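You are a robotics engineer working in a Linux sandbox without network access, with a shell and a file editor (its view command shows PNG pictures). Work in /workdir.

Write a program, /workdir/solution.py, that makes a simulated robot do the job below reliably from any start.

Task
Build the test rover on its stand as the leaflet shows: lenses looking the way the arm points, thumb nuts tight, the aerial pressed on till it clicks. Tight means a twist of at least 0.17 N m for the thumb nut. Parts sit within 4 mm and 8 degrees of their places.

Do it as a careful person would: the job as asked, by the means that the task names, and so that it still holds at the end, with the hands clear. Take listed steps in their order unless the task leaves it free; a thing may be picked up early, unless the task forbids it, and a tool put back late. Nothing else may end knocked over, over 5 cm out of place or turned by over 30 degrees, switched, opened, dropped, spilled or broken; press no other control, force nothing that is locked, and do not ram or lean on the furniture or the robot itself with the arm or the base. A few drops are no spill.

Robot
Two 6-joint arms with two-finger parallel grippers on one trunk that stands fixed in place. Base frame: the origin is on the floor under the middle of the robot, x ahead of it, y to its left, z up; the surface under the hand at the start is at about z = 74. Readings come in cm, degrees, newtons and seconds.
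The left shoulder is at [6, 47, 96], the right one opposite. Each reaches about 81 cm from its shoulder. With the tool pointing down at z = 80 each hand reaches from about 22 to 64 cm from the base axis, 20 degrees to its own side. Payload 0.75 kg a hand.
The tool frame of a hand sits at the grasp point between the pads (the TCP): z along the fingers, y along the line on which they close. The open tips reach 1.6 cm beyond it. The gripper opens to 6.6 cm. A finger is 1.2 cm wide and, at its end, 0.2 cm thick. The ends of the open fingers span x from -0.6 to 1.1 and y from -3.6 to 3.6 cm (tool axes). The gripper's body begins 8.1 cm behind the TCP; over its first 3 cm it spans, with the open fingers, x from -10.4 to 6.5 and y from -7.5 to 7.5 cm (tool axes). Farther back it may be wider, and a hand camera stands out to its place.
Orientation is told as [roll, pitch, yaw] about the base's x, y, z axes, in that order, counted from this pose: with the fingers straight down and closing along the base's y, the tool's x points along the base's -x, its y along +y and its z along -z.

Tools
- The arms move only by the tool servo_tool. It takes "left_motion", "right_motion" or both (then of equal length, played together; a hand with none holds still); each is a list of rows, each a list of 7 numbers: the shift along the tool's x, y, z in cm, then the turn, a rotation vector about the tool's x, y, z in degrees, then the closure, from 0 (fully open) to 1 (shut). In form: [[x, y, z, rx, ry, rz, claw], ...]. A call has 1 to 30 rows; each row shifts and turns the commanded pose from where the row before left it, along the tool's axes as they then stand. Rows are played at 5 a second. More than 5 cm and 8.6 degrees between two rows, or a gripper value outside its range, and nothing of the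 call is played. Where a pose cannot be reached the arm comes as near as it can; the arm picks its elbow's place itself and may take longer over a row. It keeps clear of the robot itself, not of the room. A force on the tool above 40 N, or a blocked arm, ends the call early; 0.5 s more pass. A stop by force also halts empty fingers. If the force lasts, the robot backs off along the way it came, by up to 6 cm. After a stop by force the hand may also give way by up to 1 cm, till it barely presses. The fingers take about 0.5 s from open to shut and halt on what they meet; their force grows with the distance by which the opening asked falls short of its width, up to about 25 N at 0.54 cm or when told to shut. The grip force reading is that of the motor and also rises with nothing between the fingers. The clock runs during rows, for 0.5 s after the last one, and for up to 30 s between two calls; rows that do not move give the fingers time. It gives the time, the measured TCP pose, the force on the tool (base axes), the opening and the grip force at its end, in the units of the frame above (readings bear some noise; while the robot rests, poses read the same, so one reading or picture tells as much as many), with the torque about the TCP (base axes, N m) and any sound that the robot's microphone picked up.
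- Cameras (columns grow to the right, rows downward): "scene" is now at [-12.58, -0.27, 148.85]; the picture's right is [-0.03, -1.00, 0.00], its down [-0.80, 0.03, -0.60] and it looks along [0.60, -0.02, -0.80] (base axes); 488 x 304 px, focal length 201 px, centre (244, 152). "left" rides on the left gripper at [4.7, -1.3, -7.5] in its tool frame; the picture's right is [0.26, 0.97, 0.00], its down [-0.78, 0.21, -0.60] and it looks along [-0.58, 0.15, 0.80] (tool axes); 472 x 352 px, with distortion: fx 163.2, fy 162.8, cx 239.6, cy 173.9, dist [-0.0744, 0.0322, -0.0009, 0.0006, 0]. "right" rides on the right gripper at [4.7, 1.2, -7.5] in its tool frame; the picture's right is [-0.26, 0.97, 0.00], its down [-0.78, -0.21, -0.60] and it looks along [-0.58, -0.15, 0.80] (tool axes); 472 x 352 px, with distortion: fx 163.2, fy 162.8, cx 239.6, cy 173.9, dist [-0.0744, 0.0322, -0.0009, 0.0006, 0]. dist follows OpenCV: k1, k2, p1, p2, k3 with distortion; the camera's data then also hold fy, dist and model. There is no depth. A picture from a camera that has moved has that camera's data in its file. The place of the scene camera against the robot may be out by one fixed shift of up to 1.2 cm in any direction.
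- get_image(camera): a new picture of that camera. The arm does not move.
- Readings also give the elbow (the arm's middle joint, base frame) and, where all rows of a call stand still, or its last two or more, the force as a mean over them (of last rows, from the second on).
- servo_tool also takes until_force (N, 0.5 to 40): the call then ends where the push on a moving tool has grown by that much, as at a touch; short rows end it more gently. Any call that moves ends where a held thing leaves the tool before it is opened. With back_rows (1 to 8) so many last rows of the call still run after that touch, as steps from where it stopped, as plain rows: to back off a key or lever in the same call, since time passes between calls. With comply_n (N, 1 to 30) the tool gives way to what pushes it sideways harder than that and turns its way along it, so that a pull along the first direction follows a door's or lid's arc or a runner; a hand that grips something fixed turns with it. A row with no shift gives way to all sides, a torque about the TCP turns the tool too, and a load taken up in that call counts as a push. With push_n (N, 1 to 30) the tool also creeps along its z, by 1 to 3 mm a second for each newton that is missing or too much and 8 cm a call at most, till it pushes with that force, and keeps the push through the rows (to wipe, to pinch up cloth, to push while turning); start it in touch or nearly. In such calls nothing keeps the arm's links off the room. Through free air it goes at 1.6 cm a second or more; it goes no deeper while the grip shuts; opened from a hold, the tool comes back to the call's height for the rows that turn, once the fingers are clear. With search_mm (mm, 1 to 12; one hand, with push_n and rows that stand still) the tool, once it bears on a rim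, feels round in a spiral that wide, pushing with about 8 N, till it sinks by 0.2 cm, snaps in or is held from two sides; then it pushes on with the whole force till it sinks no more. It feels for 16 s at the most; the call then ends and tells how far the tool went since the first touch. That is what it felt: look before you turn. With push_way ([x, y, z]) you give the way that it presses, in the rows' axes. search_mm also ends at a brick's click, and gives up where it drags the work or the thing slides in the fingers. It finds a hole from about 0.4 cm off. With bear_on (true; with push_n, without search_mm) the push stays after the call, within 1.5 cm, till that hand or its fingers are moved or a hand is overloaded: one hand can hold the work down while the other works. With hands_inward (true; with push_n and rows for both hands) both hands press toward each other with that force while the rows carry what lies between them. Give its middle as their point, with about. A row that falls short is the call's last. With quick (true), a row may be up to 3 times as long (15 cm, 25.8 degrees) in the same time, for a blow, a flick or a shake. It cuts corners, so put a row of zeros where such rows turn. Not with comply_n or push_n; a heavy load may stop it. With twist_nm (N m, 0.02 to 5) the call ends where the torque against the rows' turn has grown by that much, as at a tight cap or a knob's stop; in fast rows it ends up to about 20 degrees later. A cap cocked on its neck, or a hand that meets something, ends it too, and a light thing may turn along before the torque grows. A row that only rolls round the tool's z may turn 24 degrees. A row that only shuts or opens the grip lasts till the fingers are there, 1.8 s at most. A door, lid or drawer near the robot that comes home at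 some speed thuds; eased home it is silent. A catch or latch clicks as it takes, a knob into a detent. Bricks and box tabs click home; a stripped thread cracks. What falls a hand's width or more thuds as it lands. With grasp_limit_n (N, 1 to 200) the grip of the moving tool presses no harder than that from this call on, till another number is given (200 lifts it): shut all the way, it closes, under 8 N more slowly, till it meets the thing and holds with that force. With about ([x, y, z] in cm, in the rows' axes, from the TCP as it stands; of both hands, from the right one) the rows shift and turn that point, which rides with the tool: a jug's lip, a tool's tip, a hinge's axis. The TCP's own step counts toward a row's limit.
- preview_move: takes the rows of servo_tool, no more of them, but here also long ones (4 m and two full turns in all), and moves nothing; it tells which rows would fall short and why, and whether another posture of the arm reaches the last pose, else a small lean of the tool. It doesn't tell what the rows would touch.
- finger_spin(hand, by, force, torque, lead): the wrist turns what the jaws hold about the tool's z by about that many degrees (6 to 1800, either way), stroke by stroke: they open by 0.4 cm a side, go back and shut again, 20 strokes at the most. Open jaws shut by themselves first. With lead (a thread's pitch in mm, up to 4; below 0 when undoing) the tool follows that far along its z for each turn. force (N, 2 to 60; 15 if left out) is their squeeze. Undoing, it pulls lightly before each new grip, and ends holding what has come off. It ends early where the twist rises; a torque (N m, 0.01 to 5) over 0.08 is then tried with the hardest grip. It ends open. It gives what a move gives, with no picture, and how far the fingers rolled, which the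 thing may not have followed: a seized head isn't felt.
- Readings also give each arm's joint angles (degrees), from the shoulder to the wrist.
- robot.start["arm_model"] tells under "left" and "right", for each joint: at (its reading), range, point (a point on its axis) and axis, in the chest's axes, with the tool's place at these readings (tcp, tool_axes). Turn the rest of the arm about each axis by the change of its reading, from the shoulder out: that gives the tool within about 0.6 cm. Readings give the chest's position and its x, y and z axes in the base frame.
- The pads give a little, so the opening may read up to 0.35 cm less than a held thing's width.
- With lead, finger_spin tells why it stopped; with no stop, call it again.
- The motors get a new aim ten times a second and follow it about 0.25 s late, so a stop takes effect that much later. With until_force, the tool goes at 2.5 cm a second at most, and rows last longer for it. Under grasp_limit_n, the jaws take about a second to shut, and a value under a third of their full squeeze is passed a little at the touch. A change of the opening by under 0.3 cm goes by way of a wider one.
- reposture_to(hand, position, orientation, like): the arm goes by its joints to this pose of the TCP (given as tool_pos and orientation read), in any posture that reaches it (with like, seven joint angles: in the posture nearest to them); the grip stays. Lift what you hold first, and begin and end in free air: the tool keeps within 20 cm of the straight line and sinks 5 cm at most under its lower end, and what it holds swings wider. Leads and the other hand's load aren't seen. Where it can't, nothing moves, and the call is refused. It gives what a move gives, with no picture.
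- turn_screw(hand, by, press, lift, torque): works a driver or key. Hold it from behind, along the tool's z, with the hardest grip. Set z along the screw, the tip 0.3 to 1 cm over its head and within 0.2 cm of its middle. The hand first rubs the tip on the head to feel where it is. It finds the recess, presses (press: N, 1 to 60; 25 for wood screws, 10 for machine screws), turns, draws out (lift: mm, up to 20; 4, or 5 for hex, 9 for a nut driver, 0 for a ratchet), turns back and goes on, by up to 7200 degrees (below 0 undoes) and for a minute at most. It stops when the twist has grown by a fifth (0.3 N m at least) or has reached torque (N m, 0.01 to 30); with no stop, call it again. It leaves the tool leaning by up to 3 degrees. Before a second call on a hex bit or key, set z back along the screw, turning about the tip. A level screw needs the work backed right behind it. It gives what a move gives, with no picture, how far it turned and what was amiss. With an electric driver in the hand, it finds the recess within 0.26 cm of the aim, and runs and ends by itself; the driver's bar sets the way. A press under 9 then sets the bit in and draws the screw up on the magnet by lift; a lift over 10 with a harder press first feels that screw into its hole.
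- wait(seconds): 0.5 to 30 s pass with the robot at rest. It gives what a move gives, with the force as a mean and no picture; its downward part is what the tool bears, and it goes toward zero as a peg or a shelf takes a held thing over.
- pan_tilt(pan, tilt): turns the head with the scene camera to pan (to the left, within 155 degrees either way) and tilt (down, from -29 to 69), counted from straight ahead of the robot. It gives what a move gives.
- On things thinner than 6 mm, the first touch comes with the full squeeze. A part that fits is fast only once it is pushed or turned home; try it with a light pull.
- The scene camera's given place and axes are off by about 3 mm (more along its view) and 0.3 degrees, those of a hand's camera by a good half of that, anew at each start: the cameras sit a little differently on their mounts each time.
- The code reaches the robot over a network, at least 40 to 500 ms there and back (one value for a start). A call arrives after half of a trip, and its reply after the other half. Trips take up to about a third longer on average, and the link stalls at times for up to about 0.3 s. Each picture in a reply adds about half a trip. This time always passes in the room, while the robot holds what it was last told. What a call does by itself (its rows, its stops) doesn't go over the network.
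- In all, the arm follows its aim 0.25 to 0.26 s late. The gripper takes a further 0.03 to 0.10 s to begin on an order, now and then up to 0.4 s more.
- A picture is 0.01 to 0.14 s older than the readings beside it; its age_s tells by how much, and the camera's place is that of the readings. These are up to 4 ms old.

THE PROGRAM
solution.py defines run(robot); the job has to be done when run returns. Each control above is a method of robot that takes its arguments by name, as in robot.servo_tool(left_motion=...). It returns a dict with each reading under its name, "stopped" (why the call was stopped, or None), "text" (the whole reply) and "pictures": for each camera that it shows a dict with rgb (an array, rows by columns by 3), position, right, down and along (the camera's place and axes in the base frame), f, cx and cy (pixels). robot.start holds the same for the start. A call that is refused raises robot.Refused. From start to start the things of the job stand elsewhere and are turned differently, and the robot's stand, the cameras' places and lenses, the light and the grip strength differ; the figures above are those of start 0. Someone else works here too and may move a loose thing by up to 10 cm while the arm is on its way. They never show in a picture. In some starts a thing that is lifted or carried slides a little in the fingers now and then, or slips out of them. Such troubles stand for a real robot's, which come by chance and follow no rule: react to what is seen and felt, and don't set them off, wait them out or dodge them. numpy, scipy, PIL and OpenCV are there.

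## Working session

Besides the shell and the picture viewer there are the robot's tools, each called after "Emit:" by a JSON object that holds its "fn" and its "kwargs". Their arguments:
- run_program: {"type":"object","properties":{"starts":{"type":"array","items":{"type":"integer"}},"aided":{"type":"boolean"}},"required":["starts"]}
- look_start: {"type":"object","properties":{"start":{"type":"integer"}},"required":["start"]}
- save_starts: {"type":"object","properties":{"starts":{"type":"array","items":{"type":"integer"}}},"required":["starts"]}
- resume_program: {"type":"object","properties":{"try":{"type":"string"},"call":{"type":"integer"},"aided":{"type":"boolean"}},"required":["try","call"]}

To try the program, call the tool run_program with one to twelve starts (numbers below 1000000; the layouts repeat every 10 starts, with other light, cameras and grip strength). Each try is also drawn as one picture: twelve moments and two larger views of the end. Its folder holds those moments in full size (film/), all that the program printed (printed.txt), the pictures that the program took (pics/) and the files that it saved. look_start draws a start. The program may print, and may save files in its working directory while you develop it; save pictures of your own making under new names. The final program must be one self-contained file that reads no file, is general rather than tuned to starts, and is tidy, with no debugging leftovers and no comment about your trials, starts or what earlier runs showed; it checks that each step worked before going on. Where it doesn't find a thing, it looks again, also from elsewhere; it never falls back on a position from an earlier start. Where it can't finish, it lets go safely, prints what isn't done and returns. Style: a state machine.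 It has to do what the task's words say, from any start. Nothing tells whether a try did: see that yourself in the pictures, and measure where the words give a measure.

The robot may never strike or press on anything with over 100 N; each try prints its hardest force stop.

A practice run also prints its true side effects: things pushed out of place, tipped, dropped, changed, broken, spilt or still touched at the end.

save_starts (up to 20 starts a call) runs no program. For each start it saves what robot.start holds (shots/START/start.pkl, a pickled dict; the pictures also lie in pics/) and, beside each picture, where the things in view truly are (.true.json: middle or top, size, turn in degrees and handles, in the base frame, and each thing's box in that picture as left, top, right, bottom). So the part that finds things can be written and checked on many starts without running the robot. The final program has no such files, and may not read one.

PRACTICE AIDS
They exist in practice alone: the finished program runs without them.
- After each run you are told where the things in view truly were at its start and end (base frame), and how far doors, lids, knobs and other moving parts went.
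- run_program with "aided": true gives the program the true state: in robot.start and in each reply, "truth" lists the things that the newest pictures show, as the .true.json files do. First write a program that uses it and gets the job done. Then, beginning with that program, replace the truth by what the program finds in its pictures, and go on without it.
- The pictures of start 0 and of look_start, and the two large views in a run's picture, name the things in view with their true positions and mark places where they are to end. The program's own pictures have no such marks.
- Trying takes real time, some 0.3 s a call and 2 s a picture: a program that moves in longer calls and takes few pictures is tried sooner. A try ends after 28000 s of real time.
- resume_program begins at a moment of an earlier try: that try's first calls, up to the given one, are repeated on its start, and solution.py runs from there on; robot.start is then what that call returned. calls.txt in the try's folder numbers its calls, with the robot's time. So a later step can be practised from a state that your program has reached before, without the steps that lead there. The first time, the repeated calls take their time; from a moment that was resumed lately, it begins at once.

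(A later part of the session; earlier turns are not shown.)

```bash
cd /workdir; cat src/55_parts.py src/60_world.py src/70_plan.py
```

```text
# ---------------------------------------------------------------- the parts and the leaflet's steps

# A place where two fingers can hold a part: its middle, the line of closing, its width and a cost.
Hold = namedtuple("Hold", "point line width cost")
PAD = shift(-0.3, 0, 0)
PLAY = 1.1


def across(line, width, points, cost=0):
    return [Hold(np.array(point, float), line, width, cost) for point in points]


def around(width, points, cost=0, step=15):
    return [hold for line in turn(EZ, np.arange(0, 180, step))[:, :3, 0] for hold in across(line, width, points, cost)]


class Kind:
    """A kind of part: how it can be held, the turn that leaves it the same, and how deep it goes in."""

    def __init__(self, name, solids, holds, same_after, depth, stands=False):
        self.name, self.shape, self.holds = name, Shape(solids), holds
        self.twins = turn(EZ, np.arange(0, 360, same_after))
        self.depth, self.stands = depth, stands

    @cached_property
    def grips(self):
        """Poses of the tool in the part's frame, with the widths and costs of these grips."""
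        poses, widths, costs, alone = [], [], [], [Body(self.name, self.shape, np.eye(4))]
        for hold in self.holds:
            closing = frame(position=hold.point) @ inverse(upright(hold.line)) @ turn(EX, (90, -90))
            deep = (closing[:, None] @ turn(EY, np.arange(0, 360, 15)) @ PAD).reshape(-1, 4, 4)
            balls = hand_balls(hold.width + 0.4)
            for depth, cost in ((0.2, 0), (0.7, 0.5), (1.2, 1.5)):
                tools = deep @ shift(z=-depth)
                gaps = clearance(alone, carry(tools, balls[:, :3]), balls[:, 3] * 1.1, 0.5)
                poses.append(tools[gaps > 0.05])
                widths += [hold.width] * len(poses[-1])
                costs += [hold.cost + cost] * len(poses[-1])
        return np.concatenate(poses), np.array(widths), np.array(costs, float)


class Part(Body):
    def __init__(self, kind, pose):
        super().__init__(kind.name, kind.shape, pose)
        self.kind, self.job = kind, None


SIDES = (-1, 1)
CHASSIS = Kind("chassis", chassis_model(),
               across(EY, 0.3, [(x, y * 4.85, 3.1) for x in (-2.6, 2.6) for y in SIDES])
               + across(EX, 0.3, [(x * 9.85, y * 2.7, 3.1) for x in SIDES for y in SIDES], 4), 360, 1.1, True)
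LEG = Kind("wheel leg", leg_model(),
           around(2.15, [(0, -3.9, 1.1)]) + across(EZ, 2.7, [(0, -4.1, 0.5)], 2)
           + across(EY, 2.7, [(1.6 * x, -3.9, 1.6 * z - 4.8) for x, z, _ in turn(EZ, range(0, 360, 45))[:, :3, 0]], 3),
           360, 2.0)
BATTERY = Kind("battery", battery_model(),
               across(EY, 3.6, [(0, 0, 1.9)]) + across(EY, 3.6, [(x * 1.9, 0, 1.9) for x in SIDES], 1.5)
               + across(EZ, 2.9, [(x * 1.9, 0, 1.43) for x in (-1, 0, 1)], 2), 180, 0.7, True)
COMPUTER = Kind("computer", computer_model(),
                across(EY, 4.2, [(0, 0, 1.5)]) + across(EX, 5.2, [(0, 0, 1.5)], 1)
                + across(EY, 4.2, [(x * 1.5, 0, 1.5) for x in SIDES], 1.5)
                + across(EZ, 2.9, [(0, 0, 1.43)], 2), 180, 0.7, True)
CORER = Kind("coring arm", arm_model(),
             around(1.8, [(0, -2.1, 1.2)]) + around(1.8, [(0, -6, 1)], 3, 30)
             + across(EZ, 2.85, [(0, -2.1, 0.83)], 1) + across(EX, 1.3, [(0, -0.3, 0.3)], 4), 360, 1.9)
DECK = Kind("deck", deck_model(),
            across(EX, 2.65, [(0, 0, 1.4)]) + across(EY, 2.3, [(0, 0, 1.4)])
            + across(EZ, 0.3, [(x * 3.2, y * 5.5, 0.1) for x in SIDES for y in SIDES], 6), 360, 1.9, True)
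NUT = Kind("thumb nut", nut_model(), around(2, [(0, 0, 0.75)]) + across(EZ, 1.2, [(0, 0, 0.6)], 5), 30, 0, True)
WING = Kind("solar wing", wing_model(),
            across(EX, 3, [(0, 0, 0.9)]) + across(EY, 2.1, [(0, 0, 1.1)], 1)
            + across(EZ, 0.2, [(x * 5.1, y, 0.36) for x in SIDES for y in (-2.3, -4)] + [(0, -6, 0.36)], 5), 360, 1.4)
MAST = Kind("mast", mast_model(),
            around(1.4, [(0, 0, 4)], 0, 30) + around(1.4, [(0, 0, 8.4)], 1, 30)
            + around(1.8, [(0, 0, 10.1)], 3, 45), 90, 1.5)
WHIP = Kind("red aerial", whip_model(),
            around(1.55, [(0, 0, 1.1)]) + around(0.4, [(0, 0, 4.5)], 6, 30), 30, 0.8)
DISH = Kind("dish", dish_model(), around(1.35, [(0, 0, 2.5)]) + around(5, [(0, 0, 4.3)], 2, 30), 30, 1.3)
HEAD = Kind("camera head", head_model(),
            across(EX, 2.8, [(0, 0, 2.7)], 1) + across(EY, 5.4, [(0, 0, 2.3)])
            + across(EX, 3.6, [(0.4, y * 1.7, 2.3) for y in SIDES], 2)
            + across(EZ, 2, [(0, y * 2, 2.26) for y in SIDES], 3), 360, 1.2, True)

# A part's place: the kind of part that it goes onto (none for the stand), and its pose on that.
Job = namedtuple("Job", "kind onto x y z yaw")
LEAFLET = [
    [Job(CHASSIS, None, 0, 0, 4.3, -90)],
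    [Job(LEG, CHASSIS, x, y * 5.53, 3.67, 90 + 90 * y) for x in (-7.8, 0, 7.8) for y in SIDES],
    [Job(BATTERY, CHASSIS, -4, 0, 0.23, 0), Job(COMPUTER, CHASSIS, 3.8, 0, 0.23, 0)],
    [Job(CORER, CHASSIS, 10.53, 0, 3.67, 90)],
    [Job(DECK, CHASSIS, 0, 0, 4.27, 0)],
    [Job(NUT, CHASSIS, x * 8.6, 0, 6.1, 0) for x in SIDES],
    [Job(WING, DECK, 0, y * 5.01, 1.64, 90 + 90 * y) for y in SIDES],
    [Job(MAST, DECK, 5, -3, 0.3, 0), Job(WHIP, DECK, -4.5, -3.4, 0.3, 0), Job(DISH, DECK, -4.5, 3.04, 0.3, 0)],
    [Job(HEAD, MAST, 0, 0, 10.4, 0)]]


# ---------------------------------------------------------------- what the robot believes

RESTING = spread((0.4, 0.4, 2), (0.15, 0.15, 0.04))
PER_PICTURE = spread(0.15, 0.015)


class World:
    """The poses of the parts and the errors of the arms, with their joint doubt (a Kalman filter)."""

    def __init__(self, arms):
        self.fixed = [Body(model.__name__, Shape(model()), np.eye(4))
                      for model in (table_model, stand_model, rack_model, holders_model)]
        self.beyond = Body("beyond", Shape(beyond_solids(), 5), np.eye(4))
        self.arms, self.parts, self.slots, self.doubt = arms, [], {}, np.zeros((0, 0))
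        for arm in arms:
            self.restart(arm, arm.DOUBT)

    def restart(self, thing, doubt):
        """Gives a thing a doubt that is not bound up with that of others."""
        if thing not in self.slots:
            self.slots[thing] = slice(len(self.doubt), len(self.doubt) + len(doubt))
            self.doubt = block_diag(self.doubt, doubt)
        slot = self.slots[thing]
        self.doubt[slot], self.doubt[:, slot] = 0, 0
        self.doubt[slot, slot] = doubt

    def add(self, part, doubt):
        self.parts.append(part)
        self.restart(part, doubt)

    def loosen(self, parts, doubt):
        """Allows for a motion that the parts may have made together."""
        gearing = np.zeros((len(self.doubt), 6))
        for part in parts:
            gearing[self.slots[part]] = np.eye(6)
            gearing[self.slots[part]][3:, :3] = skew(parts[0].centre - part.centre)
        self.doubt += gearing @ doubt @ gearing.T

    def holder(self, part):
        return next((arm for arm in self.arms if arm.part is part), None)

    def other(self, arm):
        return self.arms[arm is self.arms[0]]

    def obstacles(self, *without):
        return self.fixed + [self.beyond] + [part for part in self.parts if part not in without]

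    def follow_hands(self):
        for arm in self.arms:
            if arm.part:
                arm.part.pose = arm.tool @ inverse(arm.grip)

    def forget_drift(self, arm):
        kept = np.exp(-0.02 - abs(arm.joints - arm.seen_at).max() / 60)
        slot = slice(self.slots[arm].stop - 6, self.slots[arm].stop)
        arm.errors[-1] *= kept
        self.doubt[slot] *= kept
        self.doubt[:, slot] *= kept
        self.doubt[slot, slot] += (1 - kept ** 2) * arm.DRIFT
        arm.seen_at = arm.joints

    def view_from(self, arm, picture):
        arm.read_picture(picture)
        for each in self.arms:
            self.forget_drift(each)
        self.follow_hands()
        _, tool, camera = arm.frames(arm.joints)
        view, other = View(picture, camera), self.other(arm)
        view.hide_fingers(inverse(tool) @ camera, arm.width, 5)
        view.hide_balls(*other.balls(other.joints, other.width))
        return view

    def observe(self, arm, view):
        """Learns from a hand's picture. Gives its contour, or None where it fits nowhere."""
        first = Contour(view, self.fixed + self.parts, (), 1, 6)
        counts = np.bincount(first.owner, minlength=len(first.bodies))[len(self.fixed):]
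        parts = [part for part, count in zip(self.parts, counts) if count > 8]
        gearing = np.zeros((6 + 6 * len(parts), len(self.doubt)))
        gearing[:6, self.slots[arm]] = arm.sway(2, view.centre)
        for rows, part in zip(gearing[6:].reshape(-1, 6, len(self.doubt)), parts):
            holder = self.holder(part)
            rows[:, self.slots[part]] = np.kron(np.eye(2), holder.tool[:3, :3] if holder else np.eye(3))
            if holder:
                rows[:, self.slots[holder]] = holder.sway(1, part.centre)
        tries = []
        for extra in (0, 0.05, 0.3, 0.3, 1):
            doubt = self.doubt.copy()
            doubt[self.slots[arm], self.slots[arm]] += extra * arm.DOUBT
            before = gearing @ doubt @ gearing.T + np.kron(np.eye(1 + len(parts)), PER_PICTURE)
            fit = Fit([view] + parts, before)
            contour = fit.run(first)
            tries.append((contour.backing()[0] - 0.05 * (extra > 0), view.pose, doubt, before, fit, contour))
            fit.undo()
            if tries[-1][0] > 0.65:
                break
        backing, pose, doubt, before, fit, contour = max(tries, key=lambda found: found[0])
        if backing < 0.5:
            return None
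        gain = doubt @ gearing.T @ fit.stiffness
        doubt -= gain @ (before - fit.doubt) @ gain.T
        view.pose, self.doubt = pose, (doubt + doubt.T) / 2
        self.correct(gain @ fit.twists)
        return contour

    def correct(self, change):
        for part in self.parts:
            holder, twist = self.holder(part), change[self.slots[part]]
            if holder:
                holder.grip = holder.grip @ inverse(screw(twist, carry(inverse(holder.grip), part.shape.middle)))
            else:
                part.pose = screw(twist, part.centre) @ part.pose
        for arm in self.arms:
            arm.errors += change[self.slots[arm]].reshape(5, 6)
        self.follow_hands()


# ---------------------------------------------------------------- planning

STAND_OFF = 6
HERE, SEAT, REST, AIR = range(4)
Station = namedtuple("Station", "role pose cost")
# One hand takes the part with this grip and opening, and brings it to the station.
Stage = namedtuple("Stage", "arm grip width station")


class Trouble(Exception):
    """A step did not work."""


def lift_for(world, part, pose):
    """How far a part has to go up from a pose till it is clear of all else."""
    heights = np.arange(3, 9)
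    points = carry(frame(position=np.outer(heights, EZ)) @ pose, part.shape.hull)
    return heights[(clearance(world.obstacles(part), points, 0, 1.5) - 0.1 * heights).argmax()]


def hand_gaps(bodies, tools, widths, enough=1):
    centres = hand_balls(0)[:, :3] + np.multiply.outer(widths, (hand_balls(1) - hand_balls(0))[:, :3])
    return clearance(bodies, carry(tools, centres), hand_balls(0)[:, 3], enough)


def crowding(gaps, least=0.05):
    return np.where(gaps > least, 4 * np.clip(1 - gaps, 0, 1) ** 3, np.inf)


class Planner:
    """Finds the cheapest way for a part to one of its seats, by way of other grips where need be.

    Between two grips the part stands on the mat or goes from hand to hand. Costs are first
    guessed from reach alone; those along the best way are then worked out, till it stays the best.
    """

    def __init__(self, world, part, seats, shunned):
        self.world, self.part, self.holder = world, part, world.holder(part)
        self.grips, self.widths, self.grip_costs = part.kind.grips
        for grip in shunned:
            unlike = angle_between(self.grips, grip) / 30 + norm(self.grips[:, :3, 3] - grip[:3, 3], axis=1) / 3
            self.grip_costs = self.grip_costs + 4 * np.exp(-unlike ** 2)
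        if self.holder:
            self.grips = np.concatenate([self.grips, [self.holder.grip]])
            self.widths, self.grip_costs = np.r_[self.widths, self.holder.width], np.r_[self.grip_costs, np.inf]
        self.stations, self.costs = [], np.zeros((0, 2, len(self.grips)), np.float32)
        self.checked, self.paired = set(), set()
        self.add([Station(HERE, part.pose, 0)] + [Station(SEAT, seat, 0) for seat in seats])

    def add(self, stations):
        self.stations += stations
        guesses = [[self.guess(arm, station) for arm in self.world.arms] for station in stations]
        self.costs = np.concatenate([self.costs, np.float32(guesses)])

    def guess(self, arm, station):
        tools, costs = station.pose @ self.grips, np.full(len(self.grips), np.inf)
        if station.role == AIR:
            fitting = tools[:, :3, 2] @ unit((self.world.other(arm).root - arm.root)[:3, 3]) > 0.45
            costs[fitting] = 0
        else:
            sight = unit(tools[:, :3, :3] @ arm.mount[:3, 3])[:, 2]
            fitting = (tools[:, 2, 2] < 0.1) & (sight > 0)
            costs[fitting] = (2 * (1 - sight ** 2) + 2 * (1 + tools[:, 2, 2]) + abs(tools[:, 2, 1]))[fitting]
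        costs[fitting] += strain(arm.solve(tools[fitting]))
        return costs

    def check(self, index):
        """Works out the costs at a station, with the ways in and out and what stands round it."""
        station, bodies = self.stations[index], self.world.obstacles(self.part)
        lift = 0 if station.role == AIR else lift_for(self.world, self.part, station.pose)
        for arm, costs in zip(self.world.arms, self.costs[index]):
            live = np.flatnonzero(np.isfinite(costs))
            tools, gaps = station.pose @ self.grips[live], np.ones(len(live))
            least = np.where(np.isfinite(self.grip_costs[live]), 0.05, -0.3)
            joints, openings = arm.solve(tools), np.minimum(self.widths[live] + PLAY, WIDE_OPEN)
            for back, up in ((0, 0), (STAND_OFF, 0), (0, lift), (2, 0), (4, 0), (0, lift / 2)):
                now = np.flatnonzero((gaps > least) & np.isfinite(costs[live]))
                moved = shift(z=up) @ tools[now] @ shift(z=-back)
                gaps[now] = np.minimum(gaps[now], hand_gaps(bodies, moved, openings[now]))
                there = arm.solve(moved)
                swing = abs(there - joints[now]).max(1)
                costs[live[now]] += 0.15 * strain(there) + np.where(swing < 50, 0, np.inf)
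            costs[live] += crowding(gaps, least)
        self.checked.add(index)

    @cached_property
    def pairs(self):
        """The costs of two grips at once."""
        points, ways = np.float32(self.grips[:, :3, 3]), np.float32(self.grips[:, :3, 2])
        facing = ways @ ways.T
        return np.where((cdist(points, points) > 2.5) & (facing < 0.3), 1 + facing, np.float32(np.inf))

    def pair(self, giver):
        own = hand_balls(self.widths[giver] + PLAY)
        for taker in np.flatnonzero(np.isfinite(self.pairs[giver])):
            other = hand_balls(self.widths[taker] + PLAY)
            gaps = cdist(carry(self.grips[giver], own[:, :3]), carry(self.grips[taker], other[:, :3]))
            self.pairs[giver, taker] += crowding((gaps - own[:, 3:] - other[:, 3]).min() / 2.5, 0.3)
        self.paired.add(giver)

    def stopovers(self):
        shape, bodies, stations = self.part.shape, self.world.obstacles(self.part), []
        ring = carry(turn(EZ, range(0, 360, 45)), shape.hull)[..., :2].reshape(-1, 2)
        for y in range(-42, 43, 6) if self.part.kind.stands else ():
            spots = np.array([(x, y + d, 4) for x in np.arange(ring.max() - 21, 0, 2) for d in (-2, 0, 2)])
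            room = clearance(bodies[1:], spots[:, None] - np.outer((0, 3), EZ), ring.max(), 5)
            if room.max() > 1.5:
                turns = turn(EZ, np.arange(0, 360 / len(self.part.kind.twins), 45))
                stations += [Station(REST, shift(*spots[room.argmax(), :2]) @ pose, 5) for pose in turns]
        middle = (self.world.arms[0].root + self.world.arms[1].root)[:3, 3] / 2
        for ahead, height, yaw in ((30, 15, 0), (34, 16, 45), (38, 20, 22), (32, 23, 67)):
            for rotation in Rotation.create_group("O").as_matrix():
                pose = (shift(middle[0] + ahead, middle[1], height) @ turn(EZ, yaw) @ turn(EY, yaw / 2)
                        @ frame(rotation) @ shift(*-shape.middle))
                if clearance(bodies, carry(pose, shape.hull), 0, 3) > 2.5:
                    stations.append(Station(AIR, pose, 6 + height / 10))
        return stations

    def regrip(self, held):
        """From the costs of holding the part, those after a regrip, and where each comes from."""
        arrive, found = self.costs + held, []
        spots = np.unique(np.round(carry(self.grips, 0.7 * EZ) / 3), axis=0, return_inverse=True)[1]
        for index, station in enumerate(self.stations):
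            if station.role == REST:
                found.append((index, *np.unravel_index(arrive[index].argmin(), held.shape)))
            for side in (0, 1) if station.role == AIR else ():
                live = np.flatnonzero(np.isfinite(arrive[index, side]))
                live = live[np.argsort(arrive[index, side, live])]
                found += [(index, side, grip) for grip in live[np.sort(np.unique(spots[live], return_index=True)[1])[:4]]]
        after, origins = np.full_like(held, np.inf), np.zeros(held.shape + (3,), int)
        for index, side, grip in found:
            costs = self.costs[index] + (arrive[index, side, grip] + self.stations[index].cost)
            if self.stations[index].role == AIR:
                costs[side], costs[1 - side] = np.inf, costs[1 - side] + self.pairs[grip]
            better = costs < after
            after[better], origins[better] = costs[better], (index, side, grip)
        return after + np.float32(self.grip_costs), origins

    def cheapest(self, regrips):
        """The cost of the best way with so many regrips, and its stations, arms and grips."""
        while True:
            held, trail = self.costs[0] + np.float32(self.grip_costs), []
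            if self.holder:
                held[:], held[self.world.arms.index(self.holder), -1] = np.inf, 0
            for _ in range(regrips):
                held, origins = self.regrip(held)
                trail.append(origins)
            totals = self.costs[1:1 + sum(station.role == SEAT for station in self.stations)] + held
            if np.isinf(totals.min()):
                return np.inf, []
            way = [np.add(np.unravel_index(totals.argmin(), totals.shape), (1, 0, 0))]
            for origins in reversed(trail):
                way.insert(0, origins[tuple(way[0][1:])])
            stations = {index for index, _, _ in way} - self.checked
            givers = {grip for index, _, grip in way if self.stations[index].role == AIR} - self.paired
            if not stations and not givers:
                return totals.min(), way
            for index in stations:
                self.check(index)
            for giver in givers:
                self.pair(giver)

    def route(self, most=3):
        """The cost and the stages of the best way."""
        best = np.inf, []
        if not self.holder:
            self.check(0)
        for regrips in range(most + 1):
            if regrips == 1:
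                self.add(self.stopovers())
            best = min(best, self.cheapest(regrips), key=lambda found: found[0])
            if best[0] < 15 * (regrips + 1):
                break
        return best[0], [Stage(self.world.arms[side], self.grips[grip], self.widths[grip], self.stations[index])
                         for index, side, grip in best[1]]


def free_path(world, arm, goal):
    """Joint angles by way of which an arm gets to the goal without touching anything."""
    bodies, other = world.obstacles(arm.part), world.other(arm)
    others, sizes = other.balls(other.joints, other.width)

    def shortfall(stops):
        joints = np.vstack([np.linspace(a, b, 3 + int((abs(b - a) / (1.5, 1.5, 2, 4, 4, 8)).sum()))
                            for a, b in zip(stops, stops[1:])])
        centres, radii = arm.balls(joints, arm.width)
        if arm.part:
            load = carry(arm.frames(joints)[1] @ inverse(arm.grip), arm.part.shape.hull)
            centres, radii = np.hstack([centres, load]), np.r_[radii, np.zeros(load.shape[1])]
        gaps = clearance(bodies, centres, radii, 2.5)
        for n in np.flatnonzero(cdist(centres[:, 0], others).min(1) < 35):
            gaps[n] = min(gaps[n], (cdist(centres[n], others) - sizes - radii[:, None]).min())
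        gone = np.r_[0, norm(np.diff(centres, axis=0), axis=2).mean(1).cumsum()]
        return (np.minimum(np.minimum(gaps[0] + 0.2 * gone, gaps[-1] + 0.2 * (gone[-1] - gone)), 2.5) - gaps).max()

    start, up = arm.joints, np.array([0, -1, -0.3, 0, 0, 0])
    ways = [[start, goal]] + [[start, start + a * up, goal + b * up, goal] for a, b in sorted(
        itertools.product((3, 7, 12, 20), repeat=2), key=sum)]
    ways += [[start] + [np.clip(end + RANDOM.uniform(0, 15) * up + RANDOM.normal(0, (5, 4, 8, 10, 12, 10)),
                                LOWEST, HIGHEST) for end in (start, goal)] + [goal] for _ in range(60)]
    shortfalls = []
    for way in ways:
        shortfalls.append(shortfall(way))
        if shortfalls[-1] < 0.3:
            break
    if min(shortfalls) > 1.8:
        raise Trouble("no free path")
    return ways[np.argmin(shortfalls)][1:]
```

```bash
cd /workdir; cat src/75_move.py src/80_build.py dev/harness.py dev/build.py dev/see.py dev/dv.py; cat solution.py
```

```text
# ---------------------------------------------------------------- moving

FRICTION = np.array([0.3, 0.85, 0.35, 0.2, 0.25, 0.45])
SAG = np.array([0, -0.09, 0.03, 0, -0.5, 0])


class Dropped(Trouble):
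    """The part has left the fingers."""


def lead(joints, change):
    """How far the aim has to be ahead of joints that move by this change, against weight and friction."""
    return SAG * loads(joints) + FRICTION * np.tanh(change / (0.3 * FRICTION))


def claw_for(width):
    return float(np.clip(0.988 - width / 6.76, 0, 1))


class Mover:
    """The robot's controls, in terms of true poses on the bench."""

    def __init__(self, robot, world):
        self.robot, self.world, self.reply = robot, world, None

    def call(self, control, **arguments):
        self.reply = getattr(self.robot, control)(**arguments)
        for arm in self.world.arms:
            arm.read(self.reply)
        self.world.follow_hands()

    def send(self, arm, aims, claws=None, **options):
        """Takes the arm's aim through these joint angles, a row for each."""
        aims, rows = np.vstack([arm.aim, aims]), []
        claws = np.broadcast_to(arm.claw if claws is None else claws, len(aims) - 1)
        poses = links(aims)[2]
        for step, claw in zip(inverse(poses[:-1]) @ poses[1:], claws):
            twist = twist_between(np.eye(4), step, np.zeros(3))
            count = 1 + int(max(norm(twist[3:]) / 4.9, np.degrees(norm(twist[:3])) / 8.5))
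            rows += [np.r_[twist[3:] @ rotation_by(twist[:3] * n / count) / count, np.degrees(twist[:3]) / count,
                           claw].tolist() for n in range(count)]
        for first in range(0, len(rows), 30):
            self.call("servo_tool", **{arm.side + "_motion": rows[first:first + 30]}, **options)
            arm.aim, arm.claw = aims[-1], claws[-1]
            if self.reply["stopped"]:
                arm.aim = arm.joints
                if not options:
                    raise Trouble(self.reply["stopped"])
                break

    def trace(self, arm, paths, pace=1.0, width=None):
        """Follows paths of joint angles one after the other, easing into and out of each."""
        joints = [arm.joints[None]]
        for path in paths:
            poses = links(path)[2]
            lengths = np.r_[0, np.maximum(norm(np.diff(poses[:, :3, 3], axis=0), axis=1) / 4,
                                          angle_between(poses[1:], poses[:-1]) / 8).cumsum()] / pace
            speeds = np.ones(int(lengths[-1]) + 2)
            speeds[[0, -1]] = 0.4
            marks = speeds.cumsum() * lengths[-1] / speeds.sum()
            joints.append(np.transpose([np.interp(marks, lengths, column) for column in path.T]))
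        joints = np.vstack(joints)
        changes = np.diff(joints, axis=0)
        changes[-1] += changes[-2]
        self.send(arm, joints[1:] + lead(joints[1:], changes), None if width is None else claw_for(width))

    def travel(self, arm, joints):
        stops = [arm.joints] + free_path(self.world, arm, joints)
        self.trace(arm, [np.linspace(a, b, 20) for a, b in zip(stops, stops[1:])])

    def slide(self, arm, tool, pace=0.3, width=None):
        """Moves the tool along a straight line."""
        start = arm.tool
        twists = np.outer(np.linspace(0, 1, 10), twist_between(start, tool, start[:3, 3]))
        path = arm.solve(screw(twists, start[:3, 3]) @ start)
        if abs(np.diff(path, axis=0)).max() > 25:
            raise Trouble("out of reach")
        self.trace(arm, [np.clip(path, LOWEST - 5, HIGHEST + 3)], pace, width)

    def nudge(self, arm, tool):
        """Corrects a small error; joints that have to turn back first get their slack taken up."""
        need = arm.solve(tool) - arm.joints
        slack = lead(arm.joints, need) - (arm.aim - arm.joints)
        self.send(arm, [arm.aim + need + 0.8 * np.where(slack * need > 0, slack, 0)])

    def trim(self, arm, tool, point, within, tries=4):
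        """Nudges till a point that rides with the tool is near enough to where it should be."""
        for _ in range(tries):
            if norm(twist_between(tool, arm.tool, point)[3:] / within) < 1:
                break
            self.nudge(arm, tool)

    def open(self, arm, width):
        if abs(claw_for(width) - arm.claw) > 0.05:
            self.send(arm, [arm.aim], claw_for(width))

    def park(self, arm):
        if abs(arm.joints - PARKED)[:3].max() > 8:
            self.travel(arm, np.r_[PARKED[:5], arm.joints[5]])

    def look(self, arm):
        picture = self.robot.get_image(camera=arm.side)["pictures"][arm.side]
        return self.world.observe(arm, self.world.view_from(arm, picture))


# ---------------------------------------------------------------- the state machine

IN_HAND = spread((2, 3, 3), (0.15, 0.08, 0.15))
NUDGED = spread((0.3, 0.3, 0.7), (0.1, 0.1, 0.02))


class Builder:
    """Each state is a method that does one step and gives the next state."""

    def __init__(self, robot):
        self.robot, self.world, self.mover = robot, None, None
        self.job = self.part = self.route = None
        self.shunned, self.failures = [], Counter()

    def run(self, state):
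        while state:
            state = state()

    # ---- bookkeeping

    @property
    def fitted(self):
        return sorted((part for part in self.world.parts if part.job), key=lambda part: part.kind is not CHASSIS)

    def seat(self, job):
        base = next((part.pose for part in self.fitted if part.kind is job.onto), np.eye(4))
        return base @ shift(job.x, job.y, job.z) @ turn(EZ, job.yaw)

    def nearest_seat(self, pose):
        seats = self.seat(self.job) @ self.job.kind.twins
        return seats[angle_between(seats, pose).argmin()]

    def open_jobs(self):
        done = [part.job for part in self.fitted]
        return next(filter(None, ([job for job in step if job not in done] for step in LEAFLET)), [])

    def planner(self, part, job):
        return Planner(self.world, part, self.seat(job) @ job.kind.twins, self.shunned)

    # ---- states

    def choose(self):
        jobs, self.shunned = self.open_jobs(), []
        if not jobs:
            return self.finish
        options = [(part, job) for job in jobs for part in self.world.parts if part.kind is job.kind and not part.job]
        self.part, self.job = min(options, key=lambda option: self.planner(*option).route(0)[0])
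        return self.plan

    def plan(self):
        _, self.route = self.planner(self.part, self.job).route()
        if not self.route:
            raise Trouble("no way to bring it there")
        if not self.world.holder(self.part):
            return self.pick
        return {SEAT: self.fit, REST: self.set_down, AIR: self.hand_over}[self.route[0].station.role]

    def pick(self):
        arm = self.route[0].arm
        self.mover.park(self.world.other(arm))
        self.take(self.route[0])
        self.mover.slide(arm, shift(z=lift_for(self.world, self.part, self.part.pose)) @ arm.tool)
        self.mover.look(arm)
        return self.plan

    def hand_over(self):
        (giver, _, _, station), stage = self.route[:2]
        self.mover.park(stage.arm)
        self.mover.travel(giver, giver.solve(station.pose @ giver.grip))
        self.mover.look(giver)
        self.take(stage)
        self.mover.open(giver, giver.width + PLAY + 0.3)
        self.mover.slide(giver, giver.tool @ shift(z=-STAND_OFF))
        self.mover.park(giver)
        self.mover.look(stage.arm)
        return self.plan

    def set_down(self):
        arm, _, _, station = self.route[0]
        self.lower(arm, lambda: station.pose, 0)
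        self.release(arm)
        return self.plan

    def fit(self):
        arm, _, _, station = self.route[0]
        self.lower(arm, lambda: self.nearest_seat(station.pose), self.part.kind.depth)
        self.part.job = self.job
        self.release(arm)
        return self.choose

    def finish(self):
        for arm in self.world.arms:
            self.mover.park(arm)

    # ---- handling

    def opening(self, tool, width):
        """The widest opening for which there is room on the way to a grip."""
        widths = np.minimum(width + np.array([PLAY, 1.7, 2.4, 3.4]), WIDE_OPEN)
        tools = tool @ frame(position=np.outer((0, -1.5, -3, -STAND_OFF), EZ))
        gaps = hand_gaps(self.world.obstacles(self.part), tools[:, None], widths, 0.8).min(0)
        return widths[gaps > gaps[0] - 0.05][-1]

    def take(self, stage):
        arm, part, mover = stage.arm, self.part, self.mover
        giver = self.world.holder(part)
        mover.open(arm, stage.width + 1.5 if giver else self.opening(part.pose @ stage.grip, stage.width))
        mover.travel(arm, arm.solve(part.pose @ stage.grip @ shift(z=-STAND_OFF)))
        mover.look(arm)
        mover.slide(arm, part.pose @ stage.grip @ shift(z=-2.8))
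        mover.look(arm)
        tool = part.pose @ stage.grip
        mover.slide(arm, tool, 0.2)
        mover.trim(arm, tool, tool[:3, 3], 0.15)
        mover.send(arm, [arm.aim] * 5, np.r_[np.linspace(arm.claw, claw_for(stage.width - 0.4), 4)[1:], 1, 1])
        if abs(arm.width - stage.width + 0.15) > 0.45:
            raise Trouble("the grip missed")
        if giver:
            giver.part = None
        arm.part, arm.grip = part, inverse(part.pose) @ arm.tool
        off = twist_between(np.eye(4), inverse(stage.grip) @ arm.grip, np.zeros(3))
        arm.grip = stage.grip @ screw(off * (0, 1, 0, 1, 0, 1))
        self.world.restart(part, IN_HAND)

    def lower(self, arm, target, depth):
        """Brings the held part over its target, which may move with each picture, and down into it."""
        part, mover = self.part, self.mover
        mover.travel(arm, arm.solve(shift(z=lift_for(self.world, part, target())) @ target() @ arm.grip))
        self.world.loosen([part], IN_HAND / 4)
        mover.look(arm)
        mover.slide(arm, shift(z=depth + 0.9) @ target() @ arm.grip)
        mover.look(arm)
        above = shift(z=depth + 0.3) @ target()
        mover.trim(arm, above @ arm.grip, above[:3, 3], (0.05, 0.05, 0.25), 6)
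        mover.slide(arm, shift(z=-0.8) @ target() @ arm.grip, 0.1)

    def release(self, arm):
        part, mover = self.part, self.mover
        arm.part = None
        self.world.restart(part, spread(2, 0.15))
        self.world.loosen(self.fitted, NUDGED)
        mover.send(arm, [arm.joints + lead(arm.joints, 0)])
        mover.open(arm, self.opening(arm.tool, arm.width + 0.2))
        mover.slide(arm, arm.tool @ shift(z=-STAND_OFF))
        mover.look(arm)
# development wrapper: logging, truth-based finding, checkpoints
import sys,os,pickle,time,json,glob,traceback; sys.path.insert(0,'/workdir/dev')
from rover import *
import rover
np.set_printoptions(precision=2,suppress=True,linewidth=220)
K={'rover chassis':CHASSIS,'wheel leg':LEG,'rover battery':BATTERY,'rover computer':COMPUTER,'rover deck':DECK,'solar wing':WING,'camera mast':MAST,'camera head':HEAD,'dish aerial':DISH,'coring arm':CORER}
KINDS={k.name:k for k in list(K.values())+[NUT,WHIP]}
T0=time.time(); G={'n':0,'pic':0,'truth':None,'B':None,'t':0}; LOG=[]
def say(*a): print('[%d %ds %ds]'%(G['n'],G['t'],time.time()-T0),*a,flush=True)
class Spy:
    def __init__(s,r): s.r=r; s.start=r.start; s.Refused=r.Refused
    def __getattr__(s,k):
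        def f(**a):
            r=getattr(s.r,k)(**a); G['n']+=1; G['t']=r.get('time',G['t'])
            if r.get('truth'): G['truth']=r['truth']
            if k=='get_image': G['last']=r['pictures'][a['camera']]
            if r.get('stopped'): say('STOPPED',r['stopped'])
            odd=[l for l in r['text'].split('\n') if l and not l.startswith(('left_','right_','time','chest','head pan','left joints','right joints','truth'))]
            if odd and k!='get_image': say('TEXT',odd)
            return r
        return f
def tw(a,b,p): t=twist_between(a,b,p); return np.r_[np.degrees(t[:3]).round(1),t[3:]]
def true_of(part):
    c=[t for t in G['truth'] or [] if K.get(t['name']) is part.kind]
    if not c or G['B'] is None: return ''
    p=carry(G['B'],part.centre); t=min(c,key=lambda t:norm(t['centre']-p))
    return 'est-true %s yaw %.0f/%.0f tilt %.0f/%.0f'%(p-t['centre'],np.degrees(np.arctan2(part.pose[1,0],part.pose[0,0])),t['yaw'],np.degrees(np.arccos(min(1,part.pose[2,2]))),t['tilt'])
def wrap(cls,name):
    def deco(f):
        old=getattr(cls,name); setattr(cls,name,lambda s,*a,**k:f(old,s,*a,**k))
    return deco
@wrap(Mover,'send')
def _(old,s,arm,aims,*a,**k):
    q0,a0=arm.joints,arm.aim
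    try: return old(s,arm,aims,*a,**k)
    finally: LOG.append(dict(n=G['n'],side=arm.side,q0=q0,a0=a0,aims=np.array(aims),q=arm.joints,held=arm.part and arm.part.name,by=sys._getframe(2).f_code.co_name,F=s.reply[arm.side+'_contact_force'],M=s.reply[arm.side+'_moment']))
def force(s,arm): return 'F%s M%s'%(np.round(s.reply[arm.side+'_contact_force']).astype(int),np.array(s.reply[arm.side+'_moment']))
for nm in('slide','nudge'):
    def f(old,s,arm,tool,*a,nm=nm,**k):
        r=old(s,arm,tool,*a,**k); say('   ',nm,arm.side,'err',tw(tool,arm.tool,tool[:3,3]),force(s,arm)); return r
    wrap(Mover,nm)(f)
@wrap(Mover,'travel')
def _(old,s,arm,q): old(s,arm,q); say('    travel',arm.side,q.round().astype(int),'dq',arm.joints-q)
@wrap(World,'observe')
def _(old,s,arm,view):
    b=G.get('builder'); part=b and b.part; p0=view.pose; q0=part and part.pose; c=old(s,arm,view); G['pic']+=1
    say('    look',G['pic'],arm.side,'none' if c is None else '%.2f'%c.backing()[0],'cam %.1f %.2f'%(angle_between(p0,view.pose),norm(p0[:3,3]-view.centre)),
        *(['%.2f/%d'%c.backing(part),'moved',tw(q0,part.pose,part.centre),true_of(part)] if part and c and part in c.bodies else []))
    pickle.dump(dict(pic=G['last'],side=arm.side,pose=view.pose,prior=p0,open=np.packbits(view.open),tool=arm.tool,width=arm.width,n=G['n'],truth=G['truth'],B=G['B'],focus=part and part in s.parts and s.parts.index(part),
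        parts=[(p.name,p.pose,bool(s.holder(p)),p.job is not None) for p in s.parts]),open('p%03d.pkl'%G['pic'],'wb'))
@wrap(Planner,'route')
def _(old,s,most=3):
    t=time.time(); c,r=old(s,most)
    if most: say('  route %.1f (%.1fs)'%(c,time.time()-t),[(x.arm.side,float(x.width),'HERE SEAT REST AIR'.split()[x.station.role],'tilt %.0f'%np.degrees(np.arccos(-(x.station.pose@x.grip)[2,2]))) for x in r])
    return c,r
class P(pickle.Pickler):
    def persistent_id(s,o):
        if isinstance(o,Spy): return ('robot',)
        if isinstance(o,Kind): return ('kind',o.name)
        if isinstance(o,Shape): return ('shape',next((k for k,v in KINDS.items() if v.shape is o),None))
class U(pickle.Unpickler):
    def persistent_load(s,i): return G.get('robot') if i[0]=='robot' else KINDS[i[1]] if i[0]=='kind' else i[1] and KINDS[i[1]].shape
def restore(f):
    b,state,g=U(open(f,'rb')).load(); G.update(g); w=World([]); b.world.fixed,b.world.beyond=w.fixed,w.beyond; G['builder']=b
    for o in b.world.parts+[b]:
        if o.job: o.job=min((j for st in LEAFLET for j in st if j.kind is o.job.kind),key=lambda j:abs(j.x-o.job.x)+abs(j.y-o.job.y))
    return b,getattr(b,state)
def watch(b):
    for nm in 'survey choose find plan pick hand_over set_down fit tighten check recover finish'.split():
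        if hasattr(Builder,nm):
            def f(old,s,*a,nm=nm):
                if s.world and not a: P(open('ck_%04d_%s.pkl'%(G['n'],nm),'wb')).dump((s,nm,{k:G[k] for k in('n','pic','B')}))
                say(nm.upper(),s.part and s.part.name,s.job and s.job[2:4],*a)
                if G.get('stop') and G['stop'](s,nm): return None
                r=old(s,*a)
                if nm=='fit' and s.part.job: say('  SEATED?',s.part.name,tw(s.nearest_seat(s.part.pose),s.part.pose,s.part.pose[:3,3]))
                return r
            wrap(Builder,nm)(f)
def truth_of(s):
    seen={}
    for c in ['scene','left','right']:
        for t in json.load(open(f'/workdir/shots/{s%10}/pics/000_{c}.true.json'))['things']: seen[(t['name'],tuple(t['centre']))]=t
    return list(seen.values())
def bench_of(s):
    d=[t for t in truth_of(s) if t['name']=='rover deck'][0]['centre']; return shift(d[0]-4.5,d[1]+34,75)
def world_of(s,start):
    Bi=inverse(bench_of(s)); w=World([Arm(h,start,Bi) for h in('left','right')])
    for t in truth_of(s):
        k=K[t['name']]; w.add(Part(k,Bi@shift(*t['centre'])@turn(EZ,t['yaw'])@turn(EY,t['tilt'])@shift(*-k.shape.middle)),RESTING); w.parts[-1].odd=t['tilt']>0
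    return w
def main(robot,begin=None,resume=None,stop=None):
    G['robot']=spy=Spy(robot); G['stop']=stop; s=int(os.getcwd().split('start')[-1].split('_')[0]); G['B']=bench_of(s); G['s']=s
    watch(None)
    try:
        if resume: b,state=restore(resume)
        else: G['builder']=b=Builder(spy); state=None
        if begin: state=begin(b) or state
        b.run(state or b.survey)
    except Exception: print(traceback.format_exc()[-1500:])
    pickle.dump(LOG,open('moves.pkl','wb')); say('END cpu %.0f'%time.process_time()); print(' '*G.get('pad',3000))
def by_truth(b):
    b.world=world_of(G['s'],b.robot.start); b.mover=Mover(b.robot,b.world)
    for a in b.world.arms: b.mover.look(a)
    return b.choose
import glob,sys,re
s=''.join(open(f).read() for f in sorted(glob.glob('/workdir/src/[0-9]*.py')))
open('/workdir/dev/rover.py','w').write(s)
# see.py run ids... [c=half] [d=0] [S=scale] [n=cols] [N=size] [at=x,y,z] [top=rows]
from dv import *
KINDS={k.name:k for k in vars(rover).copy().values() if isinstance(k,Kind)}
def rundir(r): return r if '/' in r else sorted(glob.glob('/workdir/runs/*start'+r[1:]) if r[0]=='s' else glob.glob('/workdir/runs/'+r+'*'))[-1]
W=World([])
def pic(run,i):
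    d=load('%s/p%03d.pkl'%(run,i)); v=View(d['pic'],d['pose']); v.open=np.unpackbits(d['open']).reshape(v.open.shape); v.d=d
    return v,[Part(KINDS[p[0]],p[1]) for p in d['parts']]
if __name__=='__main__':
    o=dict(a.split('=') for a in sys.argv if '=' in a); a=[a for a in sys.argv[1:] if '=' not in a]; run=rundir(a[0]); ims=[]
    for i in a[1:]:
        if ':' in i: r,i=i.split(':'); run=rundir(r)
        v,parts=pic(run,int(i)); f=v.d['focus']; crop=None
        if 'c' in o: crop=(eval(o['at']) if 'at' in o else carry(parts[f].pose,eval(o['lp'])) if 'lp' in o else parts[f].centre,float(o['c']),int(o.get('N',400)))
        S=float(o.get('S',1.5)) if not crop else min(8,crop[2]/(2*crop[1]*v.focal/v.project(np.array(crop[0],float))[1]))
        im=overlay(v,W.fixed+parts,S=S,crop=crop,dots=o.get('d')!='0')
        if not crop: im=im[:int(S*int(o.get('top',260)))].copy()
        ims.append(lab(im,i))
    sheet(ims,min(len(ims),int(o.get('n',4 if 'c' in o else 2))))
import sys,glob,pickle,json,time; sys.path.insert(0,'/workdir/dev')
import build
from rover import *
import rover
if os.path.exists("/workdir/tmp/a.png") and "runs" not in os.getcwd(): os.remove("/workdir/tmp/a.png")
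np.set_printoptions(precision=2,suppress=True,linewidth=200)
R0=np.diag([-1.,1.,-1.])
def load(f): return pickle.load(open(f,'rb'))
def sheet(ims,cols,out='/workdir/tmp/a.png'):
    H=max(i.shape[0] for i in ims);W=max(i.shape[1] for i in ims)
    ims=[cv2.copyMakeBorder(i,0,H-i.shape[0],0,W-i.shape[1],0) for i in ims]
    while len(ims)%cols: ims.append(np.zeros_like(ims[0]))
    cv2.imwrite(out,np.vstack([np.hstack(ims[i:i+cols]) for i in range(0,len(ims),cols)]))
def lab(im,t): cv2.putText(im,str(t),(5,18),0,0.55,(0,255,255),1); return im
def gam(im,g=0.75): return (255*(im/255.)**g).astype(np.uint8)
def campose(p):
    U,_,V=np.linalg.svd(np.array([p['right'],p['down'],p['along']]).T); return frame(U@V,p['position'])
def toolpose(r,h): return frame(Rotation.from_euler('xyz',r[h+'_orientation'],degrees=True).as_matrix()@R0,r[h+'_tool_pos'])
def truth_of(s):
    seen={}
    for c in ['scene','left','right']:
        for t in json.load(open(f'/workdir/shots/{s%10}/pics/000_{c}.true.json'))['things']: seen[(t['name'],tuple(t['centre']))]=t
    return list(seen.values())
def bench_of(s):
    d=[t for t in truth_of(s) if t['name']=='rover deck'][0]['centre']; return shift(d[0]-4.5,d[1]+34,75)
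KIND={'rover chassis':'chassis','wheel leg':'leg','rover battery':'battery','rover computer':'computer','rover deck':'deck','solar wing':'wing','camera mast':'mast','camera head':'head','dish aerial':'dish','coring arm':'arm'}
def overlay(view,bodies,scenery=(),S=2,crop=None,dots=True):
    im=cv2.resize(gam(view.rgb[:,:,::-1]),None,fx=S,fy=S,interpolation=cv2.INTER_CUBIC)
    if bodies and dots:
        c=Contour(view,bodies,scenery,3,spacing=2); 
        if len(c.pixels):
            c.match(0*c.contrast,0.8)
            for p,w in zip((c.pixels+.5)*S-.5,c.support): cv2.circle(im,tuple(np.rint(p*8).astype(int)),6,(0,255,0) if w>.5 else (255,0,255),-1,cv2.LINE_AA,3)
    if crop is not None:
        p,d=view.project(np.array(crop[0],float)); h=crop[1]*view.focal/d*S; p=(p+.5)*S; N=crop[2]
        im=cv2.warpAffine(im,np.array([[N/2/h,0,N/2-p[0]*N/2/h],[0,N/2/h,N/2-p[1]*N/2/h]]),(N,N))
    return im

def match(c,blur):
    P,m,pull=c.gearing(); e,w=c.match(m,blur); return P,e,w,pull
import sys; sys.path.insert(0,'/workdir/dev')
from harness import *
def run(robot):
    main(robot,by_truth,stop=lambda b,nm: len(b.fitted)>=3)
```

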